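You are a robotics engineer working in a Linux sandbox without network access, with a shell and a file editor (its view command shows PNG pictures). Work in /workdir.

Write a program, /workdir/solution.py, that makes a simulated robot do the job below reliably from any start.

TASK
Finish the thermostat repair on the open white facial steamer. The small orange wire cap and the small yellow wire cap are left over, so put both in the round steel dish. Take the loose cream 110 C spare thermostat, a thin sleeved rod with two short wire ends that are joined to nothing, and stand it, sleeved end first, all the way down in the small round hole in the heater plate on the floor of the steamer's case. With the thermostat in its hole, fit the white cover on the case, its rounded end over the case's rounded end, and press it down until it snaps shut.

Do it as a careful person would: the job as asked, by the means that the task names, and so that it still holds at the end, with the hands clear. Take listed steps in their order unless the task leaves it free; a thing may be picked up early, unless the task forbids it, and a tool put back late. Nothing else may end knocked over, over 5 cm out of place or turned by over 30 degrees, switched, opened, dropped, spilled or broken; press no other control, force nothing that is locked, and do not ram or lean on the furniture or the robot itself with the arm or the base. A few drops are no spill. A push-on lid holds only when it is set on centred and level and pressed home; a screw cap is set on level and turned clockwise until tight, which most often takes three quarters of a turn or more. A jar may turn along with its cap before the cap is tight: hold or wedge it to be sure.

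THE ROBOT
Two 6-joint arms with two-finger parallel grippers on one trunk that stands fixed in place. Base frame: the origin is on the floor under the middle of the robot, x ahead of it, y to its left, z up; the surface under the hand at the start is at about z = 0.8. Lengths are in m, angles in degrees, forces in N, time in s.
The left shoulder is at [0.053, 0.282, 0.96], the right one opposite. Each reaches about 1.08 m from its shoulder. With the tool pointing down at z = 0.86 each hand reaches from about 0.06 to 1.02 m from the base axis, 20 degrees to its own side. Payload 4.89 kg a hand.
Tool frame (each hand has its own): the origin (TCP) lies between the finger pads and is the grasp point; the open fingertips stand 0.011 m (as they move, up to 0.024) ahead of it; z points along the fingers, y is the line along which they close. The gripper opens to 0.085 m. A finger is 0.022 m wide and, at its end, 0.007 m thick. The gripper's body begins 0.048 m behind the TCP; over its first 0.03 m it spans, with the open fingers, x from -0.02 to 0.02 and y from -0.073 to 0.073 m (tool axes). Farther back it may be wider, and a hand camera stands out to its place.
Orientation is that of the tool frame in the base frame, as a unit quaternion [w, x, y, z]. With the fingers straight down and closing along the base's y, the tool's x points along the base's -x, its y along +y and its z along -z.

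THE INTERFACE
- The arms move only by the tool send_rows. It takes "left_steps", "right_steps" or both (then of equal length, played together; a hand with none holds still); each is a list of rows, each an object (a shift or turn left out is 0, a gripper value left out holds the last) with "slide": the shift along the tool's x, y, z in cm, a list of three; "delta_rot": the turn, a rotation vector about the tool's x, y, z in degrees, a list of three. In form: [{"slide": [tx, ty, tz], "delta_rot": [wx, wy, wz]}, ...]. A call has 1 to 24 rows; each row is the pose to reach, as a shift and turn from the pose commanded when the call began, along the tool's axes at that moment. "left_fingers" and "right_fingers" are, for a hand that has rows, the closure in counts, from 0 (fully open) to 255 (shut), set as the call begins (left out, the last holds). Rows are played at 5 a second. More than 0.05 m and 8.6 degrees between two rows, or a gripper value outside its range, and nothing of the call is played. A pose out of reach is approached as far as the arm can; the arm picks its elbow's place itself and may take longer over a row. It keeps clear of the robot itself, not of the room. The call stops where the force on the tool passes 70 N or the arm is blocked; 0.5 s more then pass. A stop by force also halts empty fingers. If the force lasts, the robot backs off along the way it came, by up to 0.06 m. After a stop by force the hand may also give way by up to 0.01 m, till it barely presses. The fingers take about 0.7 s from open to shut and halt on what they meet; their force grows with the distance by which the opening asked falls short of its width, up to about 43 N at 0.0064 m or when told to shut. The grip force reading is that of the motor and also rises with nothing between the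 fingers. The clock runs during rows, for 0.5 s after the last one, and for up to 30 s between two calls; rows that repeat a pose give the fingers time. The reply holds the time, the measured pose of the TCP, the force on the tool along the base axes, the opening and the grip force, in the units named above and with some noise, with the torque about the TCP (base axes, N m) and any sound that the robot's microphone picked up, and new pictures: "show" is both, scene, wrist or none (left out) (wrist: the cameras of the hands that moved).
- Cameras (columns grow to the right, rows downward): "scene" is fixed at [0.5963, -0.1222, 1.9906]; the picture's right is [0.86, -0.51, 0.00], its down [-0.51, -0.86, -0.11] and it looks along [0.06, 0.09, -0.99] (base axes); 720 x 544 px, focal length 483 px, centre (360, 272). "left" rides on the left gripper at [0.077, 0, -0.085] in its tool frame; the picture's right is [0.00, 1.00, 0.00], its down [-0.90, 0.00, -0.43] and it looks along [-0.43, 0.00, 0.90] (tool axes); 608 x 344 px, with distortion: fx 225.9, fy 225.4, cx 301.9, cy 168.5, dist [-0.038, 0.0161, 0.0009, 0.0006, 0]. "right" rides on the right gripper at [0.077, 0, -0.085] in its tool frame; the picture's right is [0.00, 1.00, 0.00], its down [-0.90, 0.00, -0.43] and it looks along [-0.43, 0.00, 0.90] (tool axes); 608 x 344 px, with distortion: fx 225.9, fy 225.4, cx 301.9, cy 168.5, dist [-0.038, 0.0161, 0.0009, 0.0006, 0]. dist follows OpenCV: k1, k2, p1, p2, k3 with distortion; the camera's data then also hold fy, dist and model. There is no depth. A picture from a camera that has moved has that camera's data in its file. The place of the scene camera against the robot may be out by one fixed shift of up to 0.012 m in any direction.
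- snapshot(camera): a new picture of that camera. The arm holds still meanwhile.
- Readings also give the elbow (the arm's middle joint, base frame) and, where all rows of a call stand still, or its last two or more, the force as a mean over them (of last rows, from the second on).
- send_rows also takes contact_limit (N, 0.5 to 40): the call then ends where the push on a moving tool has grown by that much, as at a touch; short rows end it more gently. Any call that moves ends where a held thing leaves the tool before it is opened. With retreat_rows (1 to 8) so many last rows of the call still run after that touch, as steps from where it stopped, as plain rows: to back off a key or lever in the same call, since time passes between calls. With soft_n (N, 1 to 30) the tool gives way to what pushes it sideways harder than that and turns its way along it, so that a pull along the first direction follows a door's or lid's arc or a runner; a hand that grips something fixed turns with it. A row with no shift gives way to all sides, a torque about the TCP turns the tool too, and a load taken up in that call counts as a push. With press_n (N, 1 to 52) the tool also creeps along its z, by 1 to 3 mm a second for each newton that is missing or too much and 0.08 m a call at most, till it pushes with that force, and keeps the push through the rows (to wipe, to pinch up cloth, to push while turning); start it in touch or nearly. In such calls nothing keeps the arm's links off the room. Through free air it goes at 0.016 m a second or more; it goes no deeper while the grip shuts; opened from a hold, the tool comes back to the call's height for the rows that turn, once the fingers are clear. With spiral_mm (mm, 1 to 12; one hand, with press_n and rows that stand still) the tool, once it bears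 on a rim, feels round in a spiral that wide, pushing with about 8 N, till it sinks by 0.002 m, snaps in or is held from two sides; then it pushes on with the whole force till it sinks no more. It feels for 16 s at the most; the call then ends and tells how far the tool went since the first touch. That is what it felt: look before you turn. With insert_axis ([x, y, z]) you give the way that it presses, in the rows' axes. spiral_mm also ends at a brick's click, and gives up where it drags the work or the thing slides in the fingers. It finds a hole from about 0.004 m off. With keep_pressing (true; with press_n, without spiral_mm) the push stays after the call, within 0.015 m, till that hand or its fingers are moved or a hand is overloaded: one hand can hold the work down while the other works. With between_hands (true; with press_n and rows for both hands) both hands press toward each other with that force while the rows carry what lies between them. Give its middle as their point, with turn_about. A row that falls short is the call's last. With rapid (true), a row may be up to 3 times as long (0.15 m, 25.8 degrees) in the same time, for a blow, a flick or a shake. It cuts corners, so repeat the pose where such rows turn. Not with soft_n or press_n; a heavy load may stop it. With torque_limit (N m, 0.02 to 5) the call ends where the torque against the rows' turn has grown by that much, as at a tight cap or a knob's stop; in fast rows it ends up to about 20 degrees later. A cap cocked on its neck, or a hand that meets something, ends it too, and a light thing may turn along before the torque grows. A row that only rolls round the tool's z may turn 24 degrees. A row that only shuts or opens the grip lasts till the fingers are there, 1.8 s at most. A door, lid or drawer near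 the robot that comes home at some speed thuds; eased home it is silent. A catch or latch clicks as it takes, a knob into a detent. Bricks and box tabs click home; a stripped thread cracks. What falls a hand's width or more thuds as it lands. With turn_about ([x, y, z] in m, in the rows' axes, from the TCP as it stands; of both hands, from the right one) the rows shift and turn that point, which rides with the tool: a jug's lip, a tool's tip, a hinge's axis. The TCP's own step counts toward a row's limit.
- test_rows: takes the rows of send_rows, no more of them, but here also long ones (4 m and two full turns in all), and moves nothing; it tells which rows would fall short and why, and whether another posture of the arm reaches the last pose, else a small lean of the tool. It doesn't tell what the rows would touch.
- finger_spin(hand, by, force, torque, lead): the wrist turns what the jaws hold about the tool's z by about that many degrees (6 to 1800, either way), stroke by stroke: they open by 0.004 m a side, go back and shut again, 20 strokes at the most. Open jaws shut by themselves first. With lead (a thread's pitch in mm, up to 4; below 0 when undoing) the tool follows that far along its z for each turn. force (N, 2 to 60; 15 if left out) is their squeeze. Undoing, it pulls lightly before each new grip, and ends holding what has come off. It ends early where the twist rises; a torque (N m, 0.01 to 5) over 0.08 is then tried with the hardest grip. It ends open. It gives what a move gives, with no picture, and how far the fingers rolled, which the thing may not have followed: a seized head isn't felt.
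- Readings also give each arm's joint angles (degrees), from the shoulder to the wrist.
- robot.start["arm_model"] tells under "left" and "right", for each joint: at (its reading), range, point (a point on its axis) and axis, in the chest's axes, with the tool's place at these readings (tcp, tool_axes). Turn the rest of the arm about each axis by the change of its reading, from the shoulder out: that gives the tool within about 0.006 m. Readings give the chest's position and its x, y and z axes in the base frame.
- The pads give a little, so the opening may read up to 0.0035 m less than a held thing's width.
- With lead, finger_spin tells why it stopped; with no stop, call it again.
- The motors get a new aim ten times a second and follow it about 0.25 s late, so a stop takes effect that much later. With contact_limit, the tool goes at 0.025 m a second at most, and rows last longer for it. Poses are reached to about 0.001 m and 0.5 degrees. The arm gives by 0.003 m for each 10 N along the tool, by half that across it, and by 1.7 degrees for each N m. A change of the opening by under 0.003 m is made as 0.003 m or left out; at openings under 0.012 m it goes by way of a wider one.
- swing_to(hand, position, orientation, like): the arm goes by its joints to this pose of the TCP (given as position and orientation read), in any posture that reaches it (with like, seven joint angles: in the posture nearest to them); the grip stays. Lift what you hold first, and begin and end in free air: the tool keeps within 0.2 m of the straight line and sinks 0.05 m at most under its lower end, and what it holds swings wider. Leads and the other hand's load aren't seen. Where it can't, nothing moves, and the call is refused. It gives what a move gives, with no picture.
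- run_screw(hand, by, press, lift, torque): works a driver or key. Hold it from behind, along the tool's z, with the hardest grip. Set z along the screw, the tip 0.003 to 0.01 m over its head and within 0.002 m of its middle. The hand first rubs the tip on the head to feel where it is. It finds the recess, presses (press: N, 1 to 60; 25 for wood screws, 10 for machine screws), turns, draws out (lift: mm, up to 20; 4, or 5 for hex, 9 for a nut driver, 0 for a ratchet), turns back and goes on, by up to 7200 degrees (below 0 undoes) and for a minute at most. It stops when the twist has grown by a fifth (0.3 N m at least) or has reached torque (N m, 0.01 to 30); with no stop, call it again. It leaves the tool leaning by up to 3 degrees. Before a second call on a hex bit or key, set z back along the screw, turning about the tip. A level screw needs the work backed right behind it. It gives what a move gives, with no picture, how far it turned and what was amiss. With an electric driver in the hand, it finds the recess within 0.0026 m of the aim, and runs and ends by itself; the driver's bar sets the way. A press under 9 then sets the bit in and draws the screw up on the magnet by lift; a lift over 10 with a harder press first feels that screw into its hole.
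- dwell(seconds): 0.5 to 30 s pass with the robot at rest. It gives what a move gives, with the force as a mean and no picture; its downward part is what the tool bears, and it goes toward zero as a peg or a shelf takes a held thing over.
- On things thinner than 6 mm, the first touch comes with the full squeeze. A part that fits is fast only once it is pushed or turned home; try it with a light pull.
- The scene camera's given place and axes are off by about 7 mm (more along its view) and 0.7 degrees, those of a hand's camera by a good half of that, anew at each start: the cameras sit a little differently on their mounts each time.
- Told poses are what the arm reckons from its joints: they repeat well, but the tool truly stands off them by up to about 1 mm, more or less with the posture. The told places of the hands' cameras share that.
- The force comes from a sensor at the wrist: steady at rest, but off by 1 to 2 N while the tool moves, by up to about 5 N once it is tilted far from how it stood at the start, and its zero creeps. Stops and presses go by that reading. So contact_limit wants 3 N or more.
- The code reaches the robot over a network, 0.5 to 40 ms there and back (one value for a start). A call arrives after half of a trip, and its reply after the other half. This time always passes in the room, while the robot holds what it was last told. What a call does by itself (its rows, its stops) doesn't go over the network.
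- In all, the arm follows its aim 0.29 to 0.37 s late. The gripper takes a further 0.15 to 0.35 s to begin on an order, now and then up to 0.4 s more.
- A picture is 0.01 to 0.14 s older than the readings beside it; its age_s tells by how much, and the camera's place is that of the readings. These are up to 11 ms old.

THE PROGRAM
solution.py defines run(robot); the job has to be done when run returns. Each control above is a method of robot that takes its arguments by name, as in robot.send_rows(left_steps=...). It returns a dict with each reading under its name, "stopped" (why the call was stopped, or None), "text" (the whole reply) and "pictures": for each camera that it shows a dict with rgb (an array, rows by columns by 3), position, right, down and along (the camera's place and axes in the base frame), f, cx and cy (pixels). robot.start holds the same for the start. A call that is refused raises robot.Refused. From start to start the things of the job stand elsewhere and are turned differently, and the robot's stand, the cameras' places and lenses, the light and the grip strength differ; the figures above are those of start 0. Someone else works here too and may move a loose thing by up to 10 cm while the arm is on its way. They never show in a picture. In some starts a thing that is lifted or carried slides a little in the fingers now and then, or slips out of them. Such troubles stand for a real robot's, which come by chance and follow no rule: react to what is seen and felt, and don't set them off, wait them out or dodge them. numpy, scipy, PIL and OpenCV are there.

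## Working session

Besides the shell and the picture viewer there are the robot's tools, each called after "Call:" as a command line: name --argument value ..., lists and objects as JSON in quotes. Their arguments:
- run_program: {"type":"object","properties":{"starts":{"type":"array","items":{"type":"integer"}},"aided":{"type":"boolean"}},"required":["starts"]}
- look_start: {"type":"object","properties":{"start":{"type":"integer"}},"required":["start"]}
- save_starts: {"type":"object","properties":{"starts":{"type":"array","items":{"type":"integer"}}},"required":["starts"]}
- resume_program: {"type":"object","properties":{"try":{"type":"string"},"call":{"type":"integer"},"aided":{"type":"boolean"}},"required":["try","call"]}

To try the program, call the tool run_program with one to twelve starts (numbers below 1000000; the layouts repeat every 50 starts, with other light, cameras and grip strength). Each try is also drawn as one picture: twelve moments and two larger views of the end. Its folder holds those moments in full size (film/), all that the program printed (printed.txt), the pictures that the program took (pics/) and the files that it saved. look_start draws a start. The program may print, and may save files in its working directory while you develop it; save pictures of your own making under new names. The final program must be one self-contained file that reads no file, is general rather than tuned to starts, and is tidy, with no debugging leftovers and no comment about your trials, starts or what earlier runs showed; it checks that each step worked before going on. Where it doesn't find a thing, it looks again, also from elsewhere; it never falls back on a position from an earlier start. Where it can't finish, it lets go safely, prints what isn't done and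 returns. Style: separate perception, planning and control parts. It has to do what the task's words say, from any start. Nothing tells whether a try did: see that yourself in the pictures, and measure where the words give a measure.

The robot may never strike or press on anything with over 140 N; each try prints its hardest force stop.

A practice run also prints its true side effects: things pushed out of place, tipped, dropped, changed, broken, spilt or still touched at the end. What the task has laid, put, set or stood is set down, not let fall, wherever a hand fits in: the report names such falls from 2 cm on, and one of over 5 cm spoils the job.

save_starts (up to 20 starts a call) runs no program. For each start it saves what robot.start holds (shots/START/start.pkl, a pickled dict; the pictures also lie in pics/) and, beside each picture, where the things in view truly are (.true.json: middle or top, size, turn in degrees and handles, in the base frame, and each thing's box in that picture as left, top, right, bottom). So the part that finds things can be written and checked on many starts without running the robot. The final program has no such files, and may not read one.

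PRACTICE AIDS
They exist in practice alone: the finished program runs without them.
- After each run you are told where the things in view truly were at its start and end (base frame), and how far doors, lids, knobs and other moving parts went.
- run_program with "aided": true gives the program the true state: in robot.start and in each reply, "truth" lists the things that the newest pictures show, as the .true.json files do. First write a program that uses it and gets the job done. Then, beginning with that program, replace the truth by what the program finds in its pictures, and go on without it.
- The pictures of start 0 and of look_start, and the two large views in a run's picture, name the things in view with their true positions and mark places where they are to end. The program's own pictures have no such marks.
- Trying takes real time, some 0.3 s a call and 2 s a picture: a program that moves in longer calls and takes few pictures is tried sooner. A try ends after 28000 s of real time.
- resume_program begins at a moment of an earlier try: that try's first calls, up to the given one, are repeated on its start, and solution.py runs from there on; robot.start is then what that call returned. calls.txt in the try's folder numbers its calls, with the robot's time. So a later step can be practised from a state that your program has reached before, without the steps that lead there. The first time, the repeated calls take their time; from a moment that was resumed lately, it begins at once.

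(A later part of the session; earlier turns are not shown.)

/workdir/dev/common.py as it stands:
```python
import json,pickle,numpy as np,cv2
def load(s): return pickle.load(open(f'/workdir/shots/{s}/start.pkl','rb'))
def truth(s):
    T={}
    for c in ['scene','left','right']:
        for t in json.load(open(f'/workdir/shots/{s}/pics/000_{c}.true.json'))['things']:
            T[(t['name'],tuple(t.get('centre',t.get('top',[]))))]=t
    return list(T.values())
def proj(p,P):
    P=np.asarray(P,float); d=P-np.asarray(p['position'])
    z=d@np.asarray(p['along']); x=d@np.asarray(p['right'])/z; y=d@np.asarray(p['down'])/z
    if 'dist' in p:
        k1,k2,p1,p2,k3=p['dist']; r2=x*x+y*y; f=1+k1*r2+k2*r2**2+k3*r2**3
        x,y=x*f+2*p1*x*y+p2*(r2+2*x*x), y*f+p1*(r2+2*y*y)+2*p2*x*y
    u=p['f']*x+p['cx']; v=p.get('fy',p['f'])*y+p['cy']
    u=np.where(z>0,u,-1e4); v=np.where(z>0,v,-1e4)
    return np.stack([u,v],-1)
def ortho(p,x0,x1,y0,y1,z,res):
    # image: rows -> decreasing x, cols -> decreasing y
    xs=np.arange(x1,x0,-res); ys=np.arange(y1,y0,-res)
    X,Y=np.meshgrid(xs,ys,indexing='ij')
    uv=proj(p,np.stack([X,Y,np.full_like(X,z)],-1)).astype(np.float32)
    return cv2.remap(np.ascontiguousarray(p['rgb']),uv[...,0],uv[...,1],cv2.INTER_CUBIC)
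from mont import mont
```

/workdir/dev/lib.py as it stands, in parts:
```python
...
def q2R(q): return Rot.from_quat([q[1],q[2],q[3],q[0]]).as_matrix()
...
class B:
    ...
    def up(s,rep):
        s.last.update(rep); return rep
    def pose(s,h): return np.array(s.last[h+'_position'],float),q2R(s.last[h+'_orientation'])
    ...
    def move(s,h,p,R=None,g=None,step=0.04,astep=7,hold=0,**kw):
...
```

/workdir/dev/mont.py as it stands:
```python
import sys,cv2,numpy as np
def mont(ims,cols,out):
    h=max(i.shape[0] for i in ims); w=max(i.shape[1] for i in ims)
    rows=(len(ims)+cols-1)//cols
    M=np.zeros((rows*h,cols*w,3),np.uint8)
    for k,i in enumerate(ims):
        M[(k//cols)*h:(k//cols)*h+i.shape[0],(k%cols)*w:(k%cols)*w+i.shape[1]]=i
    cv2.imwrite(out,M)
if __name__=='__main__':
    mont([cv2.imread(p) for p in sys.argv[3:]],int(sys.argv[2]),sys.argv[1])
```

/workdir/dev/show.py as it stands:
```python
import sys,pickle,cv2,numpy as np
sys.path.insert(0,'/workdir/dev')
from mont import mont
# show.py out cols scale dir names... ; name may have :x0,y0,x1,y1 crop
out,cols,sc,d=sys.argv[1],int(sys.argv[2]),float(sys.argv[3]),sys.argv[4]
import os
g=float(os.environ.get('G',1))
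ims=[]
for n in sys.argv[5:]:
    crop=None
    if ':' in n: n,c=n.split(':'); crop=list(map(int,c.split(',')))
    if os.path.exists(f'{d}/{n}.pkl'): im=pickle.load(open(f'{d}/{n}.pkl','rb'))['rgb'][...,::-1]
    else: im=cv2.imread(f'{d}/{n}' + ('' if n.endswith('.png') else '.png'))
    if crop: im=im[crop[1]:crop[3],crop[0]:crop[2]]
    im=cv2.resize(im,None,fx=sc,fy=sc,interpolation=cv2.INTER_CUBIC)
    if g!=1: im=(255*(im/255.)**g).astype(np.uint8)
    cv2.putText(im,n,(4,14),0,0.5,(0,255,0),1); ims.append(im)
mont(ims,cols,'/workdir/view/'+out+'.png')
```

```bash
cd /workdir; ls runs/*/ | head -150; cat dev/e3.py dev/e4.py dev/e5.py dev/e6.py
```

```text
runs/004_start0/:
c0.pkl
c1.pkl
c2.pkl
c3.pkl
c4.pkl
c5.pkl
calls.txt
film
film.png
k0.pkl
k1.pkl
pics
printed.txt
s0.pkl
s1.pkl
s2.pkl
s3.pkl
s4.pkl
s5.pkl
solution.py
t0.pkl
t1.pkl

runs/005_start0/:
c0.pkl
c1.pkl
c2.pkl
c3.pkl
c4.pkl
calls.txt
film
film.png
pics
printed.txt
solution.py
w0.pkl
w1.pkl
w2.pkl
w3.pkl
w4.pkl
w5.pkl

runs/006_start0/:
a0.pkl
a1.pkl
a878.pkl
a885.pkl
a895.pkl
a905.pkl
a915.pkl
b0.pkl
b1.pkl
b2.pkl
b3.pkl
b4.pkl
calls.txt
film
film.png
pics
printed.txt
solution.py

runs/007_start0/:
b1.pkl
b2.pkl
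b3.pkl
b4.pkl
b5.pkl
b6.pkl
b7.pkl
calls.txt
film
film.png
pics
printed.txt
solution.py

runs/008_start0/:
a0.pkl
a1.pkl
a2.pkl
a3.pkl
a4.pkl
a5.pkl
a6.pkl
calls.txt
film
film.png
pics
printed.txt
solution.py
z965.pkl
z967.pkl
z969.pkl
z971.pkl
z974.pkl

runs/009_start0/:
a0.pkl
a1.pkl
a1r.pkl
a2.pkl
a2r.pkl
a3.pkl
a4.pkl
a4r.pkl
a5.pkl
a5r.pkl
a6.pkl
calls.txt
film
film.png
pics
printed.txt
solution.py

runs/010_start0/:
a1.pkl
a2.pkl
a2r.pkl
a3.pkl
a5.pkl
a5r.pkl
a6.pkl
a7.pkl
a8.pkl
b1.pkl
b10.pkl
b2.pkl
b3.pkl
b4.pkl
b50.pkl
calls.txt
film
film.png
pics
printed.txt
solution.py

runs/011_start0/:
a3.pkl
a5.pkl
calls.txt
film
film.png
pics
printed.txt
solution.py
z.pkl
def run(robot):
    b=B(robot)
    h='right'
    b.move('left',[0.5,0.45,1.1],T(0))
    b.move(h,[0.673,0.01,1.05],T(0),g=235)
    b.move(h,[0.673,0.01,0.93],T(0),hold=1); b.say(h); tr(b.snap(h,'a0'),'splice')
    for z in [0.915,0.905,0.895,0.885,0.878,0.87]:
        rep=b.move(h,[0.673,0.01,z],T(0),contact_limit=5,hold=2); b.say(h); tr(b.snap(h,f'a{int(z*1000)}'),'splice','wired')
        if rep['stopped']: break
    b.move(h,[0.673,0.01,1.0],T(0),step=0.02); tr(b.snap(h,'a1'),'splice','wired')
    b.move(h,[0.673,0.01,1.02],T(0))
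    b.move(h,[0.76,-0.28,1.02],T(-82),g=180)
    p=np.array([0.835,-0.3066,0.87])
    b.move(h,p+[0,0,0.05],T(-82)); b.move(h,p,T(-82),hold=1); b.snap(h,'b0'); b.say(h)
    b.move(h,[p[0],p[1],0.81],T(-82),contact_limit=4); b.say(h)
    q=b.pose(h)[0]; b.move(h,[p[0],p[1],q[2]+0.003],T(-82),hold=1); b.say(h); b.snap(h,'b1')
    b.grip(h,255); b.say(h); b.snap(h,'b2')
    b.move(h,b.pose(h)[0]+[0,0,0.03],step=0.005,hold=3); b.say(h); tr(b.snap(h,'b3'),'cover')
    b.up(robot.dwell(seconds=10)); b.say(h);  tr(b.snap(h,'b4'),'cover')
def run(robot):
    b=B(robot)
    h='right'
    def dw(t,s=2): b.up(robot.dwell(seconds=s)); b.say(h,t)
    p=np.array([0.835,-0.3066,0.8255]); d=np.array([0.139,-0.990,0])
    b.move(h,p-d*0.003+[0,0,0.02],T(-82),g=210,hold=1)
    b.move(h,p-d*0.003,T(-82),hold=1); dw('free')
    b.move(h,p+d*0.005,T(-82),step=0.002,hold=1); dw('pushed'); tr(b.snap(h,'b1'),'cover')
    b.grip(h,255); dw('shut'); tr(b.snap(h,'b2'),'cover')
    for k in range(5):
        b.move(h,p+d*0.005+[0,0,[0.004,0.01,0.03,0.06,0.09][k]],T(-82),step=0.005,hold=3); dw('up'); tr(b.snap(h,f'b{k+3}'),'cover')
def run(robot):
    b=B(robot)
    h='right'
    def dw(t,s=1): b.up(robot.dwell(seconds=s)); b.say(h,t)
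    b.move(h,[0.78,-0.30,0.915],T(-82),step=0.02)
    b.move(h,[0.78,-0.28,1.0],T(-82),step=0.02); tr(b.snap(h,'a0'),'cover')
    b.move(h,[0.645,0.1125,1.0],T(-90),step=0.025,hold=1); tr(b.snap(h,'a1'),'cover')
    b.move(h,[0.645,0.1125,0.98],T(-90),hold=1); tr(b.snap(h,'a2'),'cover'); dw('above')
    for z in [0.974,0.971,0.969,0.967,0.965]:
        b.move(h,[0.645,0.1125,z],T(-90),hold=1); dw('z'); tr(b.snap(h,f'z{int(z*1000)}'),'cover')
        if b.last['right_ft_force'][2]>1: break
    b.grip(h,180); 
    b.move(h,[0.645,0.125,1.02],T(-90),hold=1); tr(b.snap(h,'a3'),'cover')
    b.move(h,[0.645,-0.02,1.02],T(-90),g=255,hold=1); dw('over')
    rep=b.move(h,[0.645,-0.02,0.97],T(-90),contact_limit=4); b.say(h); tr(b.snap(h,'a4'),'cover')
    for f in [10,20,30,40,50]:
        rep=b.up(robot.send_rows(right_steps=[{}]*4,press_n=f)); b.say(h,f); print([ (k,v) for k,v in rep.items() if 'sound' in k or 'hear' in k], rep['stopped']); tr(b.snap(h,'a5'),'cover')
        if f==30: print(rep['text'])
    b.move(h,[0.645,0.125,1.02],T(-90),hold=1); tr(b.snap(h,'a6'),'cover')
def run(robot):
    b=B(robot)
    h='right'
    def dw(h,t,s=1): b.up(robot.dwell(seconds=s)); b.say(h,t)
    print(robot.test_rows(left_steps=[{'slide':[20,7,25]},{'slide':[25,10,25]},{'slide':[-60,0,25]}]))
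    # tip at x=.370, sleeve top at .410
    b.move(h,[0.383,-0.15,0.87],T(0),g=170,hold=1)
    b.move(h,[0.383,-0.15,0.81],T(0),contact_limit=4); b.say(h)
    z=b.pose(h)[0][2]
    b.move(h,[0.383,-0.15,0.825],T(0),hold=1); b.say(h)
    b.grip(h,255); b.say(h)
    b.move(h,[0.383,-0.15,0.9],T(0)); tr(b.snap(h,'a0'),'spare')
    b.move(h,[0.42,-0.1,1.0],T(0))
    H=np.array([0.42,0,1.0]); RA=T(90,45); RB=T(-90,45)
    # rod axis 0.0215 beyond A's tcp; sleeve top 0.027 along -xA
    top=H+RA@[-0.027,0,0.0215]
    zb=RB[:,2]
    b.move2(top-zb*0.09,RB,H,RA,gl=170,hold=1); b.say('left'); b.say('right')
    tr(b.snap('left','a1'),'spare'); b.snap('right','a1r')
    b.move('left',top-zb*(0.024+0.008),RB,step=0.02,hold=1); b.snap('left','a2'); b.snap('right','a2r')
    b.grip('left',255); b.say('left','wires?'); b.say('right'); tr(b.snap('left','a3'),'spare')
    b.grip('left',200)
    b.move('left',top-zb*(0.024-0.008),RB,step=0.02,hold=1)
    b.grip('left',255); b.say('left','sleeve'); b.say('right'); tr(b.snap('left','a4'),'spare');b.snap('right','a4r')
    b.grip('right',170)
    b.move('right',H-RA[:,2]*0.06,RA,step=0.02,hold=1); tr(b.snap('left','a5'),'spare');b.snap('right','a5r')
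    b.move2([0.673,0.01,1.03],T(0),[0.45,-0.35,1.08],T(0),hold=1); tr(b.snap('left','a6'),'spare'); b.say('left')
```

View /workdir/start0/pics/000_scene.png

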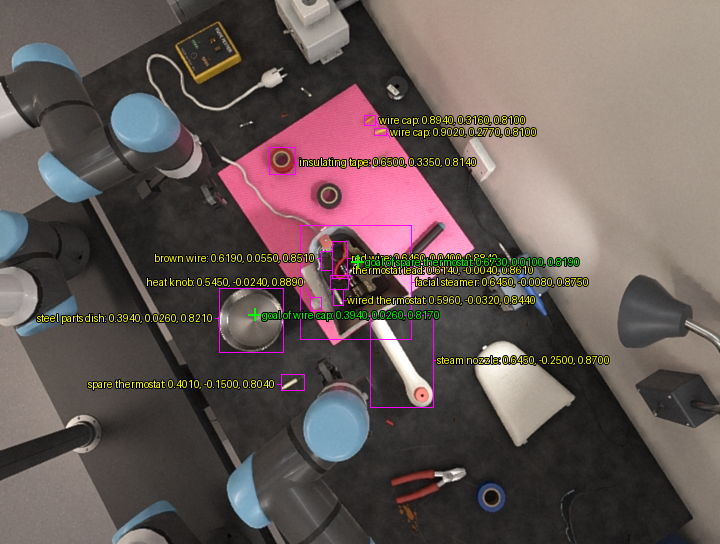

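```bash
cd /workdir/dev; cat > /tmp/a.py <<'E'
import sys; sys.path.insert(0,'/workdir/dev')
from common import *
for s in range(0,50,2):
    T=truth(s); st=load(s)
    def g(n):
        r=[(t.get('centre'),t.get('yaw')) for t in T if n in t['name']]
        return ' '.join(f"{c[0]:.3f},{c[1]:.3f}/{y}" for c,y in r if c)
    p=st['pictures']['scene']
    print(s,'case',g('facial'),'|th',g('spare'),'|cov',g('cover'),'|dish',g('dish'),'|cap',g('wire cap'),'|cam',np.round(p['position'],2),np.round(st['left_position'],2),np.round(st['right_position'],2))
print(json.dumps([t for t in truth(0) if 'facial' in t['name'] or 'spare' in t['name']])[:1500])
E
python3 /tmp/a.py; ls /workdir/shots/0/pics
```

```text
0 case 0.645,-0.008/-90.0 |th 0.401,-0.150/90.0 |cov  |dish 0.394,0.026/-82.0 |cap 0.894,0.316/96.0 0.902,0.277/79.0 |cam [ 0.6  -0.12  1.99] [0.49 0.26 1.08] [ 0.52 -0.21  1.11]
2 case 0.645,-0.008/-90.0 |th 0.401,-0.150/90.0 |cov  |dish 0.349,0.051/96.0 |cap 0.894,0.316/96.0 0.902,0.277/79.0 |cam [ 0.69 -0.34  2.32] [0.53 0.18 1.15] [ 0.65 -0.26  1.09]
4 case 0.645,0.092/-90.0 |th 0.401,-0.050/90.0 |cov  |dish 0.341,0.130/152.0 |cap 0.894,0.416/96.0 0.902,0.377/79.0 |cam [0.49 0.41 1.94] [0.52 0.32 1.11] [ 0.47 -0.07  1.18]
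6 case 0.645,-0.007/-90.0 |th 0.401,-0.150/90.0 |cov  |dish 0.343,0.065/101.0 |cap 0.894,0.317/96.0 0.902,0.277/79.0 |cam [0.69 0.19 2.33] [0.51 0.24 1.15] [ 0.53 -0.18  1.14]
8 case 0.645,-0.007/-90.0 |th 0.401,-0.150/90.0 |cov  |dish 0.297,0.054/-36.0 |cap 0.894,0.317/96.0 0.902,0.277/79.0 |cam [0.5  0.31 1.96] [0.54 0.3  1.13] [ 0.53 -0.18  1.09]
10 case 0.645,-0.008/-90.0 |th 0.401,-0.150/90.0 |cov  |dish 0.336,0.283/-67.0 |cap 0.894,0.316/96.0 0.902,0.277/79.0 |cam [0.49 0.32 1.93] [0.64 0.34 1.08] [ 0.54 -0.16  1.1 ]
12 case 0.645,0.042/-90.0 |th 0.401,-0.100/90.0 |cov  |dish 0.341,0.254/-75.0 |cap 0.894,0.366/96.0 0.902,0.327/79.0 |cam [0.89 0.07 2.31] [0.5  0.35 1.13] [ 0.55 -0.11  1.08]
14 case 0.645,0.042/-90.0 |th 0.401,-0.100/90.0 |cov  |dish 0.289,0.325/146.0 |cap 0.894,0.366/96.0 0.902,0.327/79.0 |cam [0.58 0.19 2.  ] [0.55 0.35 1.13] [ 0.55 -0.11  1.1 ]
16 case 0.695,-0.058/-90.0 |th 0.451,-0.200/90.0 |cov  |dish 0.319,0.163/68.0 |cap 0.944,0.266/96.0 0.952,0.227/79.0 |cam [0.59 0.27 2.08] [0.41 0.6  1.09] [ 0.57 -0.3   1.1 ]
18 case 0.645,0.042/-90.0 |th 0.401,-0.100/90.0 |cov  |dish 0.316,0.167/-135.0 |cap 0.894,0.366/96.0 0.902,0.327/79.0 |cam [0.88 0.08 1.95] [0.59 0.35 1.08] [ 0.54 -0.14  1.12]
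20 case 0.645,-0.007/-90.0 |th 0.401,-0.150/90.0 |cov  |dish 0.329,0.144/-31.0 |cap 0.894,0.317/96.0 0.902,0.277/79.0 |cam [0.49 0.25 1.97] [0.5  0.25 1.11] [ 0.53 -0.18  1.17]
22 case 0.645,0.042/-90.0 |th 0.401,-0.100/90.0 |cov  |dish 0.284,0.264/-80.0 |cap 0.894,0.366/96.0 0.902,0.327/79.0 |cam [0.69 0.54 1.85] [0.5  0.26 1.15] [ 0.57 -0.19  1.1 ]
24 case 0.645,-0.008/-90.0 |th 0.401,-0.150/90.0 |cov  |dish 0.303,0.131/118.0 |cap 0.894,0.316/96.0 0.902,0.277/79.0 |cam [0.64 0.22 1.97] [0.64 0.32 1.12] [ 0.52 -0.21  1.1 ]
26 case 0.645,-0.058/-90.0 |th 0.401,-0.200/90.0 |cov  |dish 0.270,0.225/-167.0 |cap 0.894,0.266/96.0 0.902,0.227/79.0 |cam [0.71 0.22 1.94] [0.55 0.27 1.08] [ 0.52 -0.2   1.12]
28 case 0.645,-0.058/-90.0 |th 0.401,-0.200/90.0 |cov  |dish 0.319,0.129/15.0 |cap 0.894,0.266/96.0 0.902,0.227/79.0 |cam [0.5  0.31 2.06] [0.4  0.6  1.09] [ 0.5  -0.24  1.13]
30 case 0.645,-0.008/-90.0 |th 0.401,-0.150/90.0 |cov  |dish 0.333,0.077/-63.0 |cap 0.894,0.316/96.0 0.902,0.277/79.0 |cam [0.46 0.19 1.98] [0.63 0.21 1.09] [ 0.51 -0.22  1.1 ]
32 case 0.645,-0.008/-90.0 |th 0.401,-0.150/90.0 |cov  |dish 0.302,0.117/121.0 |cap 0.894,0.316/96.0 0.902,0.277/79.0 |cam [0.47 0.17 2.  ] [0.63 0.3  1.08] [ 0.52 -0.21  1.13]
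34 case 0.645,-0.058/-90.0 |th 0.401,-0.200/90.0 |cov  |dish 0.298,0.208/49.0 |cap 0.894,0.266/96.0 0.902,0.227/79.0 |cam [ 0.44 -0.28  2.  ] [0.53 0.18 1.18] [ 0.54 -0.31  1.11]
36 case 0.645,-0.008/-90.0 |th 0.401,-0.150/90.0 |cov  |dish 0.278,0.289/9.0 |cap 0.894,0.316/96.0 0.902,0.277/79.0 |cam [ 0.46 -0.19  2.01] [0.65 0.26 1.08] [ 0.51 -0.23  1.08]
38 case 0.645,0.042/-90.0 |th 0.401,-0.100/90.0 |cov  |dish 0.279,0.339/-61.0 |cap 0.894,0.366/96.0 0.902,0.327/79.0 |cam [0.45 0.32 1.97] [0.5  0.24 1.18] [ 0.6  -0.22  1.12]
40 case 0.645,-0.008/-90.0 |th 0.401,-0.150/90.0 |cov  |dish 0.313,0.200/5.0 |cap 0.894,0.316/96.0 0.902,0.277/79.0 |cam [ 0.92 -0.14  2.3 ] [0.57 0.23 1.12] [ 0.51 -0.23  1.13]
42 case 0.645,-0.008/-90.0 |th 0.401,-0.150/90.0 |cov  |dish 0.289,0.121/-155.0 |cap 0.894,0.316/96.0 0.902,0.277/79.0 |cam [ 0.45 -0.2   2.02] [0.51 0.23 1.16] [ 0.62 -0.18  1.08]
44 case 0.645,-0.007/-90.0 |th 0.401,-0.150/90.0 |cov  |dish 0.381,0.177/96.0 |cap 0.894,0.317/96.0 0.902,0.277/79.0 |cam [0.56 0.3  1.93] [0.52 0.3  1.17] [ 0.53 -0.19  1.08]
46 case 0.645,-0.008/-90.0 |th 0.401,-0.150/90.0 |cov 0.852,-0.428/-82.0 |dish 0.282,0.301/3.0 |cap 0.894,0.316/96.0 0.902,0.277/79.0 |cam [ 0.52 -0.33  1.98] [0.48 0.29 1.17] [ 0.68 -0.3   1.08]
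48 case 0.695,-0.058/-90.0 |th 0.451,-0.200/90.0 |cov  |dish 0.424,0.230/89.0 |cap 0.944,0.266/96.0 0.952,0.227/79.0 |cam [ 0.37 -0.24  2.31] [0.54 0.16 1.18] [ 0.6  -0.33  1.17]
[{"name": "spare thermostat", "centre": [0.401, -0.15, 0.804], "size": [0.007, 0.007, 0.062], "yaw": 90.0, "tilt": 90, "foot_top_z": [0.8, 0.807], "box": [337, 7, 344, 55]}, {"name": "facial steamer", "centre": [0.645, -0.008, 0.875], "size": [0.224, 0.181, 0.14], "yaw": -90.0, "tilt": 0, "foot_top_z": [0.805, 0.945], "box": [357, 143, 532, 272]}]
000_left.json
000_left.png
000_left.true.json
000_right.json
000_right.png
000_right.true.json
000_scene.json
000_scene.png
000_scene.true.json
```

```bash
cd /workdir; G=0.8 python3 dev/show.py a 3 0.8 runs/004_start0 s0 s1 s2 s3 s4 s5 c0 c1 c2 c3 c4 c5 k0 k1 t0; cat dev/e1.py dev/e2.py
```

```text
def run(robot):
    b=B(robot)
    h='right'
    V=Ry(25.5)@DOWN
    print(V)
    # steamer from above
    for i,(c,R) in enumerate([((0.62,0.0,1.17),V),((0.673,0.01,1.11),V),((0.65,0.01,1.09),V),((0.673,-0.03,1.09),V),((0.673,0.05,1.09),V),((0.70,0.01,1.09),V)]):
        if i==0: b.move('left',[0.5,0.45,1.15],DOWN)
        b.cam_at(h,c,R); b.say(h); b.snap(h,f's{i}')
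    b.move(h,[0.6,-0.2,1.1],DOWN)
    for i,(c,R) in enumerate([((0.80,-0.43,1.10),V),((0.83,-0.33,0.98),V),((0.83,-0.43,0.98),V),((0.83,-0.53,0.98),V),((0.70,-0.43,0.96),DOWN),((0.66,-0.43,0.93),Ry(-20)@DOWN)]):
        b.cam_at(h,c,R); b.say(h); b.snap(h,f'c{i}')
    b.move(h,[0.6,-0.4,1.05],DOWN)
    b.move(h,[0.42,-0.15,1.0],DOWN)
    b.cam_at(h,(0.401,-0.15,0.95),V); b.snap(h,'t0')
    b.move(h,[0.401,-0.15,0.85],DOWN); b.snap(h,'t1')
    b.move(h,[0.42,-0.25,1.1],DOWN)
    h='left'
    b.move(h,[0.87,0.3,1.0],DOWN); b.snap(h,'k0')
    b.move(h,[0.89,0.3,0.87],DOWN); b.snap(h,'k1'); b.say(h)
    rep=b.move(h,[0.6,0.3,1.0],DOWN); print(rep['text'])
def T(yaw,tilt): return Rz(yaw)@Ry(-tilt)@DOWN
def run(robot):
    b=B(robot)
    h='right'
    b.move(h,[0.62,-0.48,1.05],T(0,0))
    b.move(h,[0.72,-0.45,0.95],T(0,45))
    b.cam_at(h,(0.69,-0.45,0.87),T(0,50)); b.say(h); b.snap(h,'c0')
    b.move(h,[0.72,-0.45,0.98],T(0,45))
    b.move(h,[0.78,-0.58,0.98],T(65,45))
    b.cam_at(h,(0.80,-0.66,0.88),T(65,45)); b.say(h); b.snap(h,'c1')
    b.cam_at(h,(0.82,-0.62,0.87),T(80,30)); b.say(h); b.snap(h,'c2')
    b.move(h,[0.75,-0.55,1.0],T(65,30))
    b.move(h,[0.7,-0.4,1.02],T(0,10))
    b.move(h,[0.76,-0.30,1.02],T(-60,25))
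    b.cam_at(h,(0.80,-0.23,0.90),T(-60,25)); b.say(h); b.snap(h,'c3')
    b.cam_at(h,(0.825,-0.24,0.885),T(-70,25)); b.say(h); b.snap(h,'c4')
    b.move(h,[0.76,-0.30,1.05],T(-60,25))
    b.move(h,[0.62,-0.25,1.05],T(0,10))
    b.cam_at(h,(0.62,-0.24,1.02),T(80,30)); b.say(h); b.snap(h,'w0')
    b.cam_at(h,(0.645,-0.17,1.06),T(90,0)); b.say(h); b.snap(h,'w1')
    b.move(h,[0.5,-0.25,1.1],T(0,0))
    b.cam_at(h,(0.42,-0.05,0.97),T(0,40)); b.say(h); b.snap(h,'w2')
    b.move(h,[0.5,-0.35,1.1],T(0,0))
    h='left'
    b.move(h,[0.62,0.25,1.05],T(-80,30))
    b.cam_at(h,(0.63,0.23,0.97),T(-80,40)); b.say(h); b.snap(h,'w3')
    b.move(h,[0.62,0.22,1.08],T(-80,30))
    b.cam_at(h,(0.645,0.10,1.06),T(-90,10)); b.say(h); b.snap(h,'w4')
    b.cam_at(h,(0.645,0.04,1.06),T(-90,0)); b.say(h); b.snap(h,'w5')
    b.move(h,[0.62,0.22,1.08],T(-80,30))
```

View /workdir/view/a.png

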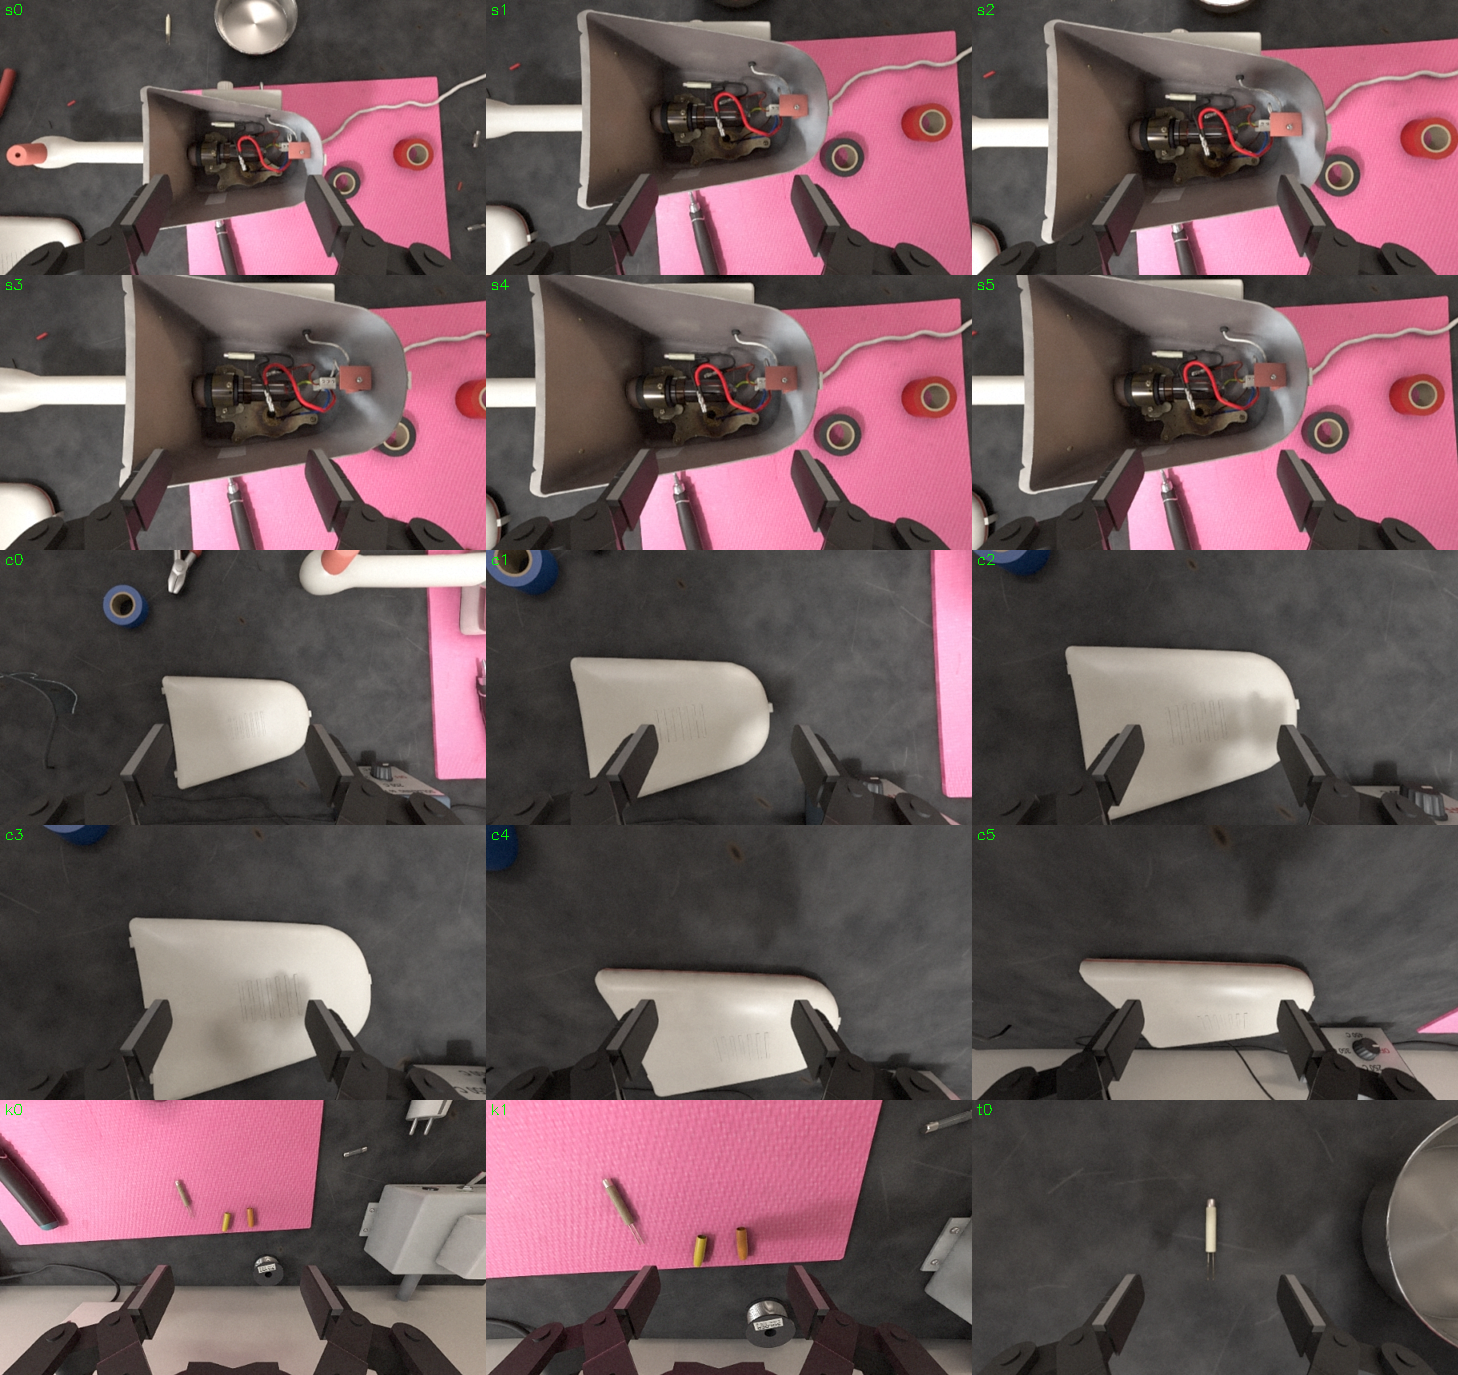

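```bash
cd /workdir; ls runs/008_start0/pics | head; cat runs/008_start0/pics/$(ls runs/008_start0/pics | grep json | head -1); cat > dev/e9.py <<'E'
def run(robot):
    b=B(robot); h='right'
    aim=list(b.pose(h))
    def go(p,R,hold=0,tag=''):
        p0,R0=aim; d=R0.T@(np.asarray(p)-p0); w=Rot.from_matrix(R0.T@R).as_rotvec(degrees=True)
        n=int(max(1,np.ceil(np.linalg.norm(d)/0.04),np.ceil(np.linalg.norm(w)/7)))
        rows=[{'slide':(d*100*k/n).tolist(),'delta_rot':(w*k/n).tolist()} for k in range(1,n+1)]
        rep=b.up(robot.send_rows(right_steps=rows+[rows[-1]]*hold)); aim[:]=[np.asarray(p,float),R]
        q,Q=b.pose(h); print(tag,'err mm',((q-aim[0])*1e3).round(2),'deg',Rot.from_matrix(Q@R.T).as_rotvec(degrees=True).round(2),rep['stopped'])
    b.move('left',[0.4,0.5,1.1],T(0))
    P=np.array([0.645,0.1125,1.03])
    go(P,T(-90),tag='big')
    for i in range(3): go(P,T(-90),tag='same')
    for i in range(3):
        go(P+[0.05,-0.1,0.03],T(-70),tag='away'); go(P,T(-90),tag='back'); go(P,T(-90),hold=2,tag='same')
    for i in range(1,7): go(P+[0.0003*i,0,0],T(-90+0.1*i),tag='creep')
    for i in range(1,5): go(P+[0,0,-0.005*i],T(-90),hold=1,tag='down')
    for i in range(6):
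        q,Q=b.pose(h); e=P-q; E=T(-90)@Q.T
        go(aim[0]+e,E@aim[1],hold=1,tag='fix'); q,Q=b.pose(h); print('     abs',((q-P)*1e3).round(2),Rot.from_matrix(Q@T(-90).T).as_rotvec(degrees=True).round(2))
    for i in range(3):
        b.up(robot.dwell(seconds=1)); q,Q=b.pose(h); print('     dwell',((q-P)*1e3).round(2),Rot.from_matrix(Q@T(-90).T).as_rotvec(degrees=True).round(2))
    print(b.last['text']); print(robot.start['arm_model']['right'])
E
cat dev/lib.py dev/e9.py > solution.py; G=0.8 python3 dev/show.py a 3 1 runs/008_start0 a0 a1 a2 z967 a3 a6
```

```text
056_right.json
056_right.png
060_right.json
060_right.png
063_right.json
063_right.png
065_right.json
065_right.png
070_right.json
070_right.png
{"position": [0.8249, -0.2356, 0.9999], "right": [0.9908, 0.1353, 0.0014], "down": [0.1216, -0.8951, 0.429], "along": [0.0594, -0.4248, -0.9033], "f": 225.9, "cx": 301.9, "cy": 168.5, "fy": 225.4, "dist": [-0.038, 0.0161, 0.0009, 0.0006, 0], "model": "radial", "age_s": 0.03}
```

Call:
run_program --starts '[0]' --aided true

```text
start 0: the program ran to its end; ended at 39 s after 33 calls; force stops 0; side effects: none; picture: runs/012_start0/film.png
truly, at the start (base frame, m): wire cap middle [0.894, 0.316, 0.81], turned 96.0 degrees; steel parts dish middle [0.394, 0.026, 0.821], turned -82.0 degrees; wire cap middle [0.902, 0.277, 0.81], turned 79.0 degrees; spare thermostat middle [0.401, -0.15, 0.804], turned 90.0 degrees; heater hole top [0.673, 0.01, 0.819], turned -90.0 degrees; facial steamer middle [0.645, -0.008, 0.875], turned -90.0 degrees; steam nozzle middle [0.645, -0.25, 0.87], turned to 0.0 degrees (shut 0.0, open 90.0); heat knob middle [0.545, -0.024, 0.889], turned to 35.0 degrees (shut -35.0, open 35.0); white lamp lead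 middle [0.619, 0.076, 0.881]; steamer power switch middle [0.542, 0.031, 0.884], turned to -25.0 degrees (shut -25.0, open 25.0); insulating tape middle [0.65, 0.335, 0.814], turned 50.0 degrees; wired thermostat middle [0.596, -0.032, 0.844], turned 177.0 degrees; blue wire middle [0.661, 0.064, 0.871]; brown wire middle [0.619, 0.055, 0.851]; red wire middle [0.646, 0.04, 0.884]; thermostat lead middle [0.614, -0.004, 0.861]
truly, at the end (base frame, m): wire cap middle [0.894, 0.316, 0.81], turned 96.0 degrees; steel parts dish middle [0.394, 0.026, 0.821], turned -82.0 degrees; wire cap middle [0.902, 0.277, 0.81], turned 79.0 degrees; spare thermostat middle [0.401, -0.15, 0.804], turned 90.0 degrees; heater hole top [0.673, 0.01, 0.819], turned -90.0 degrees; facial steamer middle [0.645, -0.008, 0.875], turned -90.0 degrees; white switch lead middle [0.605, 0.063, 0.9]; red wire middle [0.646, 0.04, 0.884]; heater wire middle [0.662, 0.048, 0.857]; red wire splice middle [0.655, 0.002, 0.882], turned 106.0 degrees; steamer power switch middle [0.542, 0.031, 0.884], turned to -25.0 degrees (shut -25.0, open 25.0); thermostat lead middle [0.614, -0.004, 0.861]; arm set screw middle [0.641, -0.042, 0.886], turned to 0.0 degrees (shut 0.0, open 540.0); brown wire splice middle [0.619, 0.015, 0.842], turned 16.0 degrees; thermostat lead middle [0.599, 0.02, 0.842]; heat knob middle [0.545, -0.024, 0.889], turned to 35.0 degrees (shut -35.0, open 35.0)
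truly, parts that move: steam nozzle turns from 0 (shut) to 90 (open) degrees: 0 at the start, 0 to 0 on the way, 0 at the end; heat knob turns from -35 (shut) to 35 (open) degrees: 35 at the start, 35 to 35 on the way, 35 at the end; steamer power switch turns from -25 (shut) to 25 (open) degrees: -25 at the start, -25 to -25 on the way, -25 at the end; arm set screw turns from 0 (shut) to 540 (open) degrees: 0 at the start, 0 to 0 on the way, 0 at the end
0.5  0.2 -0.1] deg [ 0.    0.   -0.01] None
creep err mm [ 0.3 -0.3 -0.2] deg [ 0.    0.   -0.11] None
down err mm [-0.3 -0.5  0.5] deg [-0.08 -0.08 -0.  ] None
down err mm [-0.1 -0.1  0.2] deg [ 0.  0. -0.] None
down err mm [-0.4 -0.3 -0.1] deg [ 0.  0. -0.] None
down err mm [-0.2  0.  -0.4] deg [ 0.  0. -0.] None
fix err mm [-0.4 -0.3 -0.1] deg [ 0.  0. -0.] None
     abs [-0.2 -0.3  0.3] [ 0.  0. -0.]
fix err mm [-0.2  0.6  0. ] deg [ 0.  0. -0.] None
     abs [0.2 0.9 0.1] [ 0.  0. -0.]
fix err mm [ 0.5 -0.   0.3] deg [ 0.  0. -0.] None
     abs [ 0.7 -0.6  0.3] [ 0.  0. -0.]
fix err mm [ 0.3 -0.2 -0.5] deg [ 0.  0. -0.] None
     abs [-0.2 -0.2 -0.8] [ 0.  0. -0.]
fix err mm [ 0.2 -0.4 -0.2] deg [ 0.  0. -0.] None
     abs [-0.1 -0.2  0.3] [ 0.  0. -0.]
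fix err mm [ 0.1 -0.6  0.1] deg [ 0.  0. -0.] None
     abs [-0.1 -0.2  0.3] [ 0.  0. -0.]
     dwell [-0.1 -0.2  0.3] [ 0.  0. -0.]
     dwell [-0.1 -0.2  0.3] [ 0.  0. -0.]
     dwell [-0.1 -0.2  0.3] [ 0.  0. -0.]
clock: 38.8
left_position: [0.3994, 0.4999, 1.1]
left_orientation: [0.0, 0.0, 1.0, -0.001]
left_ft_force: [0.6, 0.0, -0.3]
left_mean force: [0.63, -0.39, -0.3]
left_wrist_torque: [0.01, 0.07, -0.01]
left_gripper_width: 0.0853
left_grasp_force: 0.1
left_joint angles: [-35.9, -23.5, 0.0, 114.7, 91.0, 90.0, -35.9]
left_elbow: [-0.073, 0.315, 1.3499]
right_position: [0.6449, 0.1123, 1.0303]
right_orientation: [0.0, 0.707, 0.707, 0.0]
right_ft_force: [-0.4, -0.3, 0.0]
right_mean force: [-0.37, -0.31, 0.07]
right_wrist_torque: [0.06, -0.09, -0.01]
right_gripper_width: 0.0853
right_grasp_force: 0.0
right_joint angles: [32.6, 42.5, 0.0, 47.6, 90.2, 90.0, 122.5]
right_elbow: [0.298, -0.2591, 1.2731]
chest position: [-0.0001, -0.0001, 0.96]
chest axes: [[1.0, 0.0, 0.0], [0.0, 1.0, 0.0], [0.0, 0.0, 1.0]]
{'at': [9.34, -0.28, 0.0, 94.98, 94.73, 89.92, 9.37], 'range': [[-170.0, 170.0], [-95.0, 112.0], [0.0, 0.0], [2.0, 164.0], [-66.0, 273.0], [-170.0, 170.0], [-175.0, 175.0]], 'point': [[0.06, -0.42, 0.0], [0.0376, -0.2838, 0.0], [0.0376, -0.2838, 0.0], [0.0568, -0.4134, 0.425], [0.4423, -0.35, 0.3928], [0.4217, -0.2247, 0.3928], [0.5204, -0.2083, 0.2929]], 'axis': [[0.0, 0.0, 1.0], [-0.1623, 0.9867, 0.0], [0.0, 0.0, 0.0], [-0.1623, 0.9867, 0.0], [0.1623, -0.9867, 0.0], [-0.9867, -0.1623, -0.0004], [0.0002, 0.0015, -1.0]], 'slides': [False, False, False, False, False, False, False], 'tcp': [0.5204, -0.2081, 0.1508], 'tool_axes': [[-1.0, 0.0005, -0.0002], [0.0005, 1.0, 0.0015], [0.0002, 0.0015, -1.0]]}
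```

View /workdir/view/a.png

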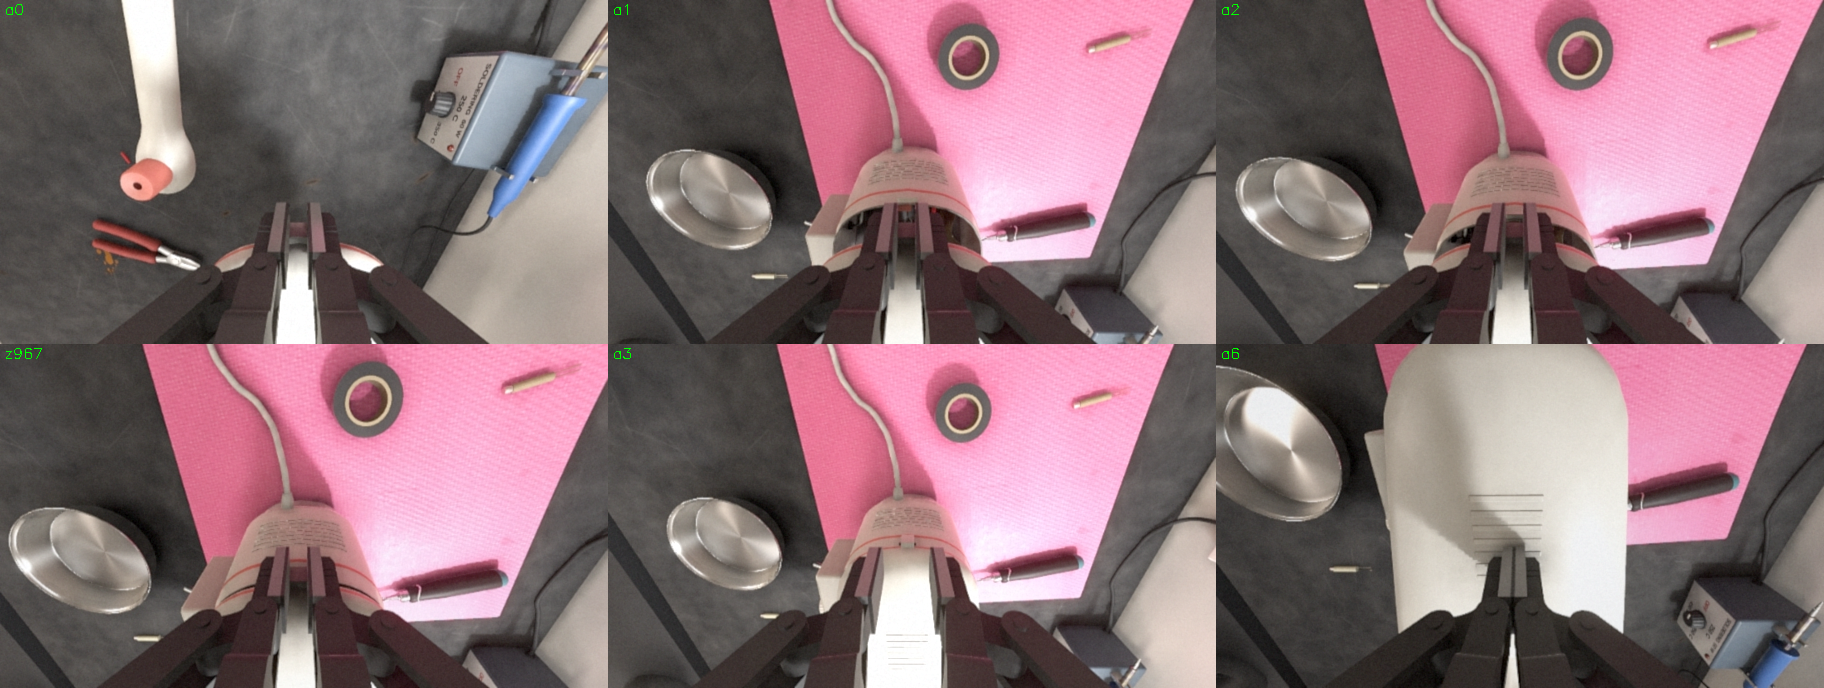

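```bash
cd /workdir; head -24 runs/012_start0/printed.txt
```

```text
big err mm [ 0.1  0.1 -0.4] deg [-0.08  0.24 -0.16] None
same err mm [ 0.2  0.  -0.5] deg [ 0.08 -0.08 -0.16] None
same err mm [ 0.2  0.  -0.4] deg [ 0.08 -0.08 -0.16] None
same err mm [ 0.2  0.  -0.4] deg [ 0.08 -0.08 -0.16] None
away err mm [0.3 0.1 0.5] deg [ 0.41 -0.01  0.11] None
back err mm [ 0.3 -0.2  0. ] deg [-0.    0.16 -0.16] None
same err mm [ 0.7 -0.2  0.3] deg [-0.    0.16 -0.16] None
away err mm [ 0.1 -0.4  0.1] deg [ 0.25 -0.04 -0.05] None
back err mm [-0.3  0.4  0.2] deg [0.   0.   0.08] None
same err mm [0.2 0.  0.3] deg [-0.16 -0.    0.08] None
away err mm [ 0.5 -0.6  0.3] deg [ 0.28 -0.2   0.11] None
back err mm [-0.8  0.3 -0.6] deg [-0.24 -0.08 -0.16] None
same err mm [-0.4 -0.1 -0.3] deg [ 0.  0. -0.] None
creep err mm [-0.7 -0.1 -0.4] deg [ 0.   0.  -0.1] None
creep err mm [ 0.5  0.2 -0.3] deg [ 0.   0.  -0.2] None
creep err mm [ 0.1  0.2 -0.1] deg [ 0.   0.  -0.3] None
creep err mm [-0.2  0.3 -0.1] deg [0.   0.   0.25] None
creep err mm [-0.5  0.2 -0.1] deg [ 0.    0.   -0.01] None
creep err mm [ 0.3 -0.3 -0.2] deg [ 0.    0.   -0.11] None
down err mm [-0.3 -0.5  0.5] deg [-0.08 -0.08 -0.  ] None
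down err mm [-0.1 -0.1  0.2] deg [ 0.  0. -0.] None
down err mm [-0.4 -0.3 -0.1] deg [ 0.  0. -0.] None
down err mm [-0.2  0.  -0.4] deg [ 0.  0. -0.] None
fix err mm [-0.4 -0.3 -0.1] deg [ 0.  0. -0.] None
```

```bash
cd /workdir/dev; cat > /tmp/a.py <<'E'
import sys; sys.path.insert(0,'/workdir/dev')
from common import *
from lib import q2R
ims=[]
for s in range(0,50,3):
    st=load(s); o=f'{s} '
    for h in ['left','right']:
        p=st['pictures'][h]; R=q2R(st[h+'_orientation']); c=R.T@(np.array(p['position'])-st[h+'_position'])
        g=p['rgb'].astype(float); sat=(g.max(2)-g.min(2))/(g.max(2)+1); m=(sat<0.3)&(g.max(2)<110)&(g.max(2)>15); m[210:]=0
        o+=f"{p['rgb'].shape[:2]} f{p['f']} {p['cx']},{p['cy']} c{c.round(4)} a{(R.T@p['along']).round(2)} tab{np.median(g[m],0)} | "
    print(o); ims.append(cv2.resize(st['pictures']['left']['rgb'][...,::-1],(456,258)))
mont(ims[:16],4,'/workdir/view/a.png')
E
python3 /tmp/a.py
```

```text
0 (344, 608) f225.9 301.9,168.5 c[ 0.0774 -0.0001 -0.0844] a[-0.43 -0.    0.9 ] tab[44. 41. 40.] | (344, 608) f225.9 301.9,168.5 c[ 0.077   0.0004 -0.0844] a[-0.43 -0.    0.9 ] tab[46. 43. 42.] | 
3 (344, 608) f225.9 301.9,168.5 c[ 0.0768 -0.0005 -0.0843] a[-0.43 -0.    0.9 ] tab[41. 38. 37.] | (344, 608) f225.9 301.9,168.5 c[ 0.077  -0.0001 -0.0843] a[-0.43 -0.    0.9 ] tab[58. 56. 57.] | 
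6 (344, 608) f225.9 301.9,168.5 c[ 0.0772 -0.0004 -0.0842] a[-0.43  0.    0.9 ] tab[47. 45. 41.] | (344, 608) f225.9 301.9,168.5 c[ 0.0772  0.0003 -0.0847] a[-0.43  0.    0.9 ] tab[58. 54. 52.] | 
9 (344, 608) f225.9 301.9,168.5 c[ 0.0767  0.0003 -0.0843] a[-0.43  0.    0.9 ] tab[45. 42. 39.] | (344, 608) f225.9 301.9,168.5 c[ 0.0767 -0.0002 -0.0839] a[-0.43  0.    0.9 ] tab[50. 46. 44.] | 
12 (344, 608) f225.9 301.9,168.5 c[ 0.0774  0.0006 -0.0844] a[-0.43 -0.    0.9 ] tab[54. 51. 49.] | (344, 608) f225.9 301.9,168.5 c[ 0.077   0.0003 -0.0842] a[-0.43  0.    0.9 ] tab[56. 54. 51.] | 
15 (344, 608) f225.9 301.9,168.5 c[ 0.0768  0.0003 -0.0843] a[-0.43 -0.    0.9 ] tab[57. 55. 51.] | (344, 608) f225.9 301.9,168.5 c[ 0.0766  0.     -0.0841] a[-0.43  0.    0.9 ] tab[47. 45. 43.] | 
18 (344, 608) f225.9 301.9,168.5 c[ 0.0773 -0.0003 -0.0845] a[-0.43 -0.    0.9 ] tab[41. 39. 36.] | (344, 608) f225.9 301.9,168.5 c[ 0.0773  0.0002 -0.0842] a[-0.43 -0.    0.9 ] tab[50. 46. 44.] | 
21 (344, 608) f225.9 301.9,168.5 c[ 0.0765 -0.0006 -0.0844] a[-0.43  0.    0.9 ] tab[48. 44. 42.] | (344, 608) f225.9 301.9,168.5 c[ 0.0772 -0.0004 -0.0841] a[-0.43  0.    0.9 ] tab[44. 44. 45.] | 
24 (344, 608) f225.9 301.9,168.5 c[ 0.0768  0.0002 -0.0843] a[-0.43 -0.    0.9 ] tab[50. 47. 46.] | (344, 608) f225.9 301.9,168.5 c[ 0.0767 -0.0003 -0.0843] a[-0.43 -0.    0.9 ] tab[68. 64. 64.] | 
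27 (344, 608) f225.9 301.9,168.5 c[ 0.0767  0.0008 -0.0842] a[-0.43 -0.    0.9 ] tab[45. 49. 49.] | (344, 608) f225.9 301.9,168.5 c[ 0.0766  0.0003 -0.084 ] a[-0.43 -0.    0.9 ] tab[54. 57. 59.] | 
30 (344, 608) f225.9 301.9,168.5 c[ 0.0763 -0.0002 -0.0843] a[-0.43 -0.    0.9 ] tab[37. 35. 32.] | (344, 608) f225.9 301.9,168.5 c[ 0.0771 -0.0003 -0.0842] a[-0.43 -0.    0.9 ] tab[46. 45. 42.] | 
33 (344, 608) f225.9 301.9,168.5 c[ 0.0767 -0.0006 -0.0843] a[-0.43  0.    0.9 ] tab[40. 40. 38.] | (344, 608) f225.9 301.9,168.5 c[ 0.0772  0.     -0.0846] a[-0.43 -0.    0.9 ] tab[58. 55. 54.] | 
36 (344, 608) f225.9 301.9,168.5 c[ 0.0769  0.0003 -0.0845] a[-0.43 -0.    0.9 ] tab[43. 39. 35.] | (344, 608) f225.9 301.9,168.5 c[ 0.0767  0.0005 -0.0844] a[-0.43 -0.    0.9 ] tab[50. 48. 48.] | 
39 (344, 608) f225.9 301.9,168.5 c[ 0.0774  0.0006 -0.0845] a[-0.43 -0.    0.9 ] tab[40. 38. 35.] | (344, 608) f225.9 301.9,168.5 c[ 0.0764  0.0002 -0.0839] a[-0.43 -0.    0.9 ] tab[45. 42. 40.] | 
42 (344, 608) f225.9 301.9,168.5 c[ 0.0772 -0.0001 -0.0843] a[-0.43 -0.    0.9 ] tab[60. 55. 53.] | (344, 608) f225.9 301.9,168.5 c[ 0.0769  0.0002 -0.0845] a[-0.43  0.    0.9 ] tab[57. 58. 59.] | 
45 (344, 608) f225.9 301.9,168.5 c[ 0.0768 -0.0003 -0.0844] a[-0.43  0.    0.9 ] tab[47. 45. 43.] | (344, 608) f225.9 301.9,168.5 c[ 0.0772  0.0002 -0.0839] a[-0.43  0.    0.9 ] tab[59. 57. 56.] | 
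48 (344, 608) f225.9 301.9,168.5 c[ 0.0772 -0.0006 -0.0844] a[-0.43  0.    0.9 ] tab[49. 42. 37.] | (344, 608) f225.9 301.9,168.5 c[ 0.0774 -0.0001 -0.0839] a[-0.43  0.    0.9 ] tab[69. 63. 54.] | 
```

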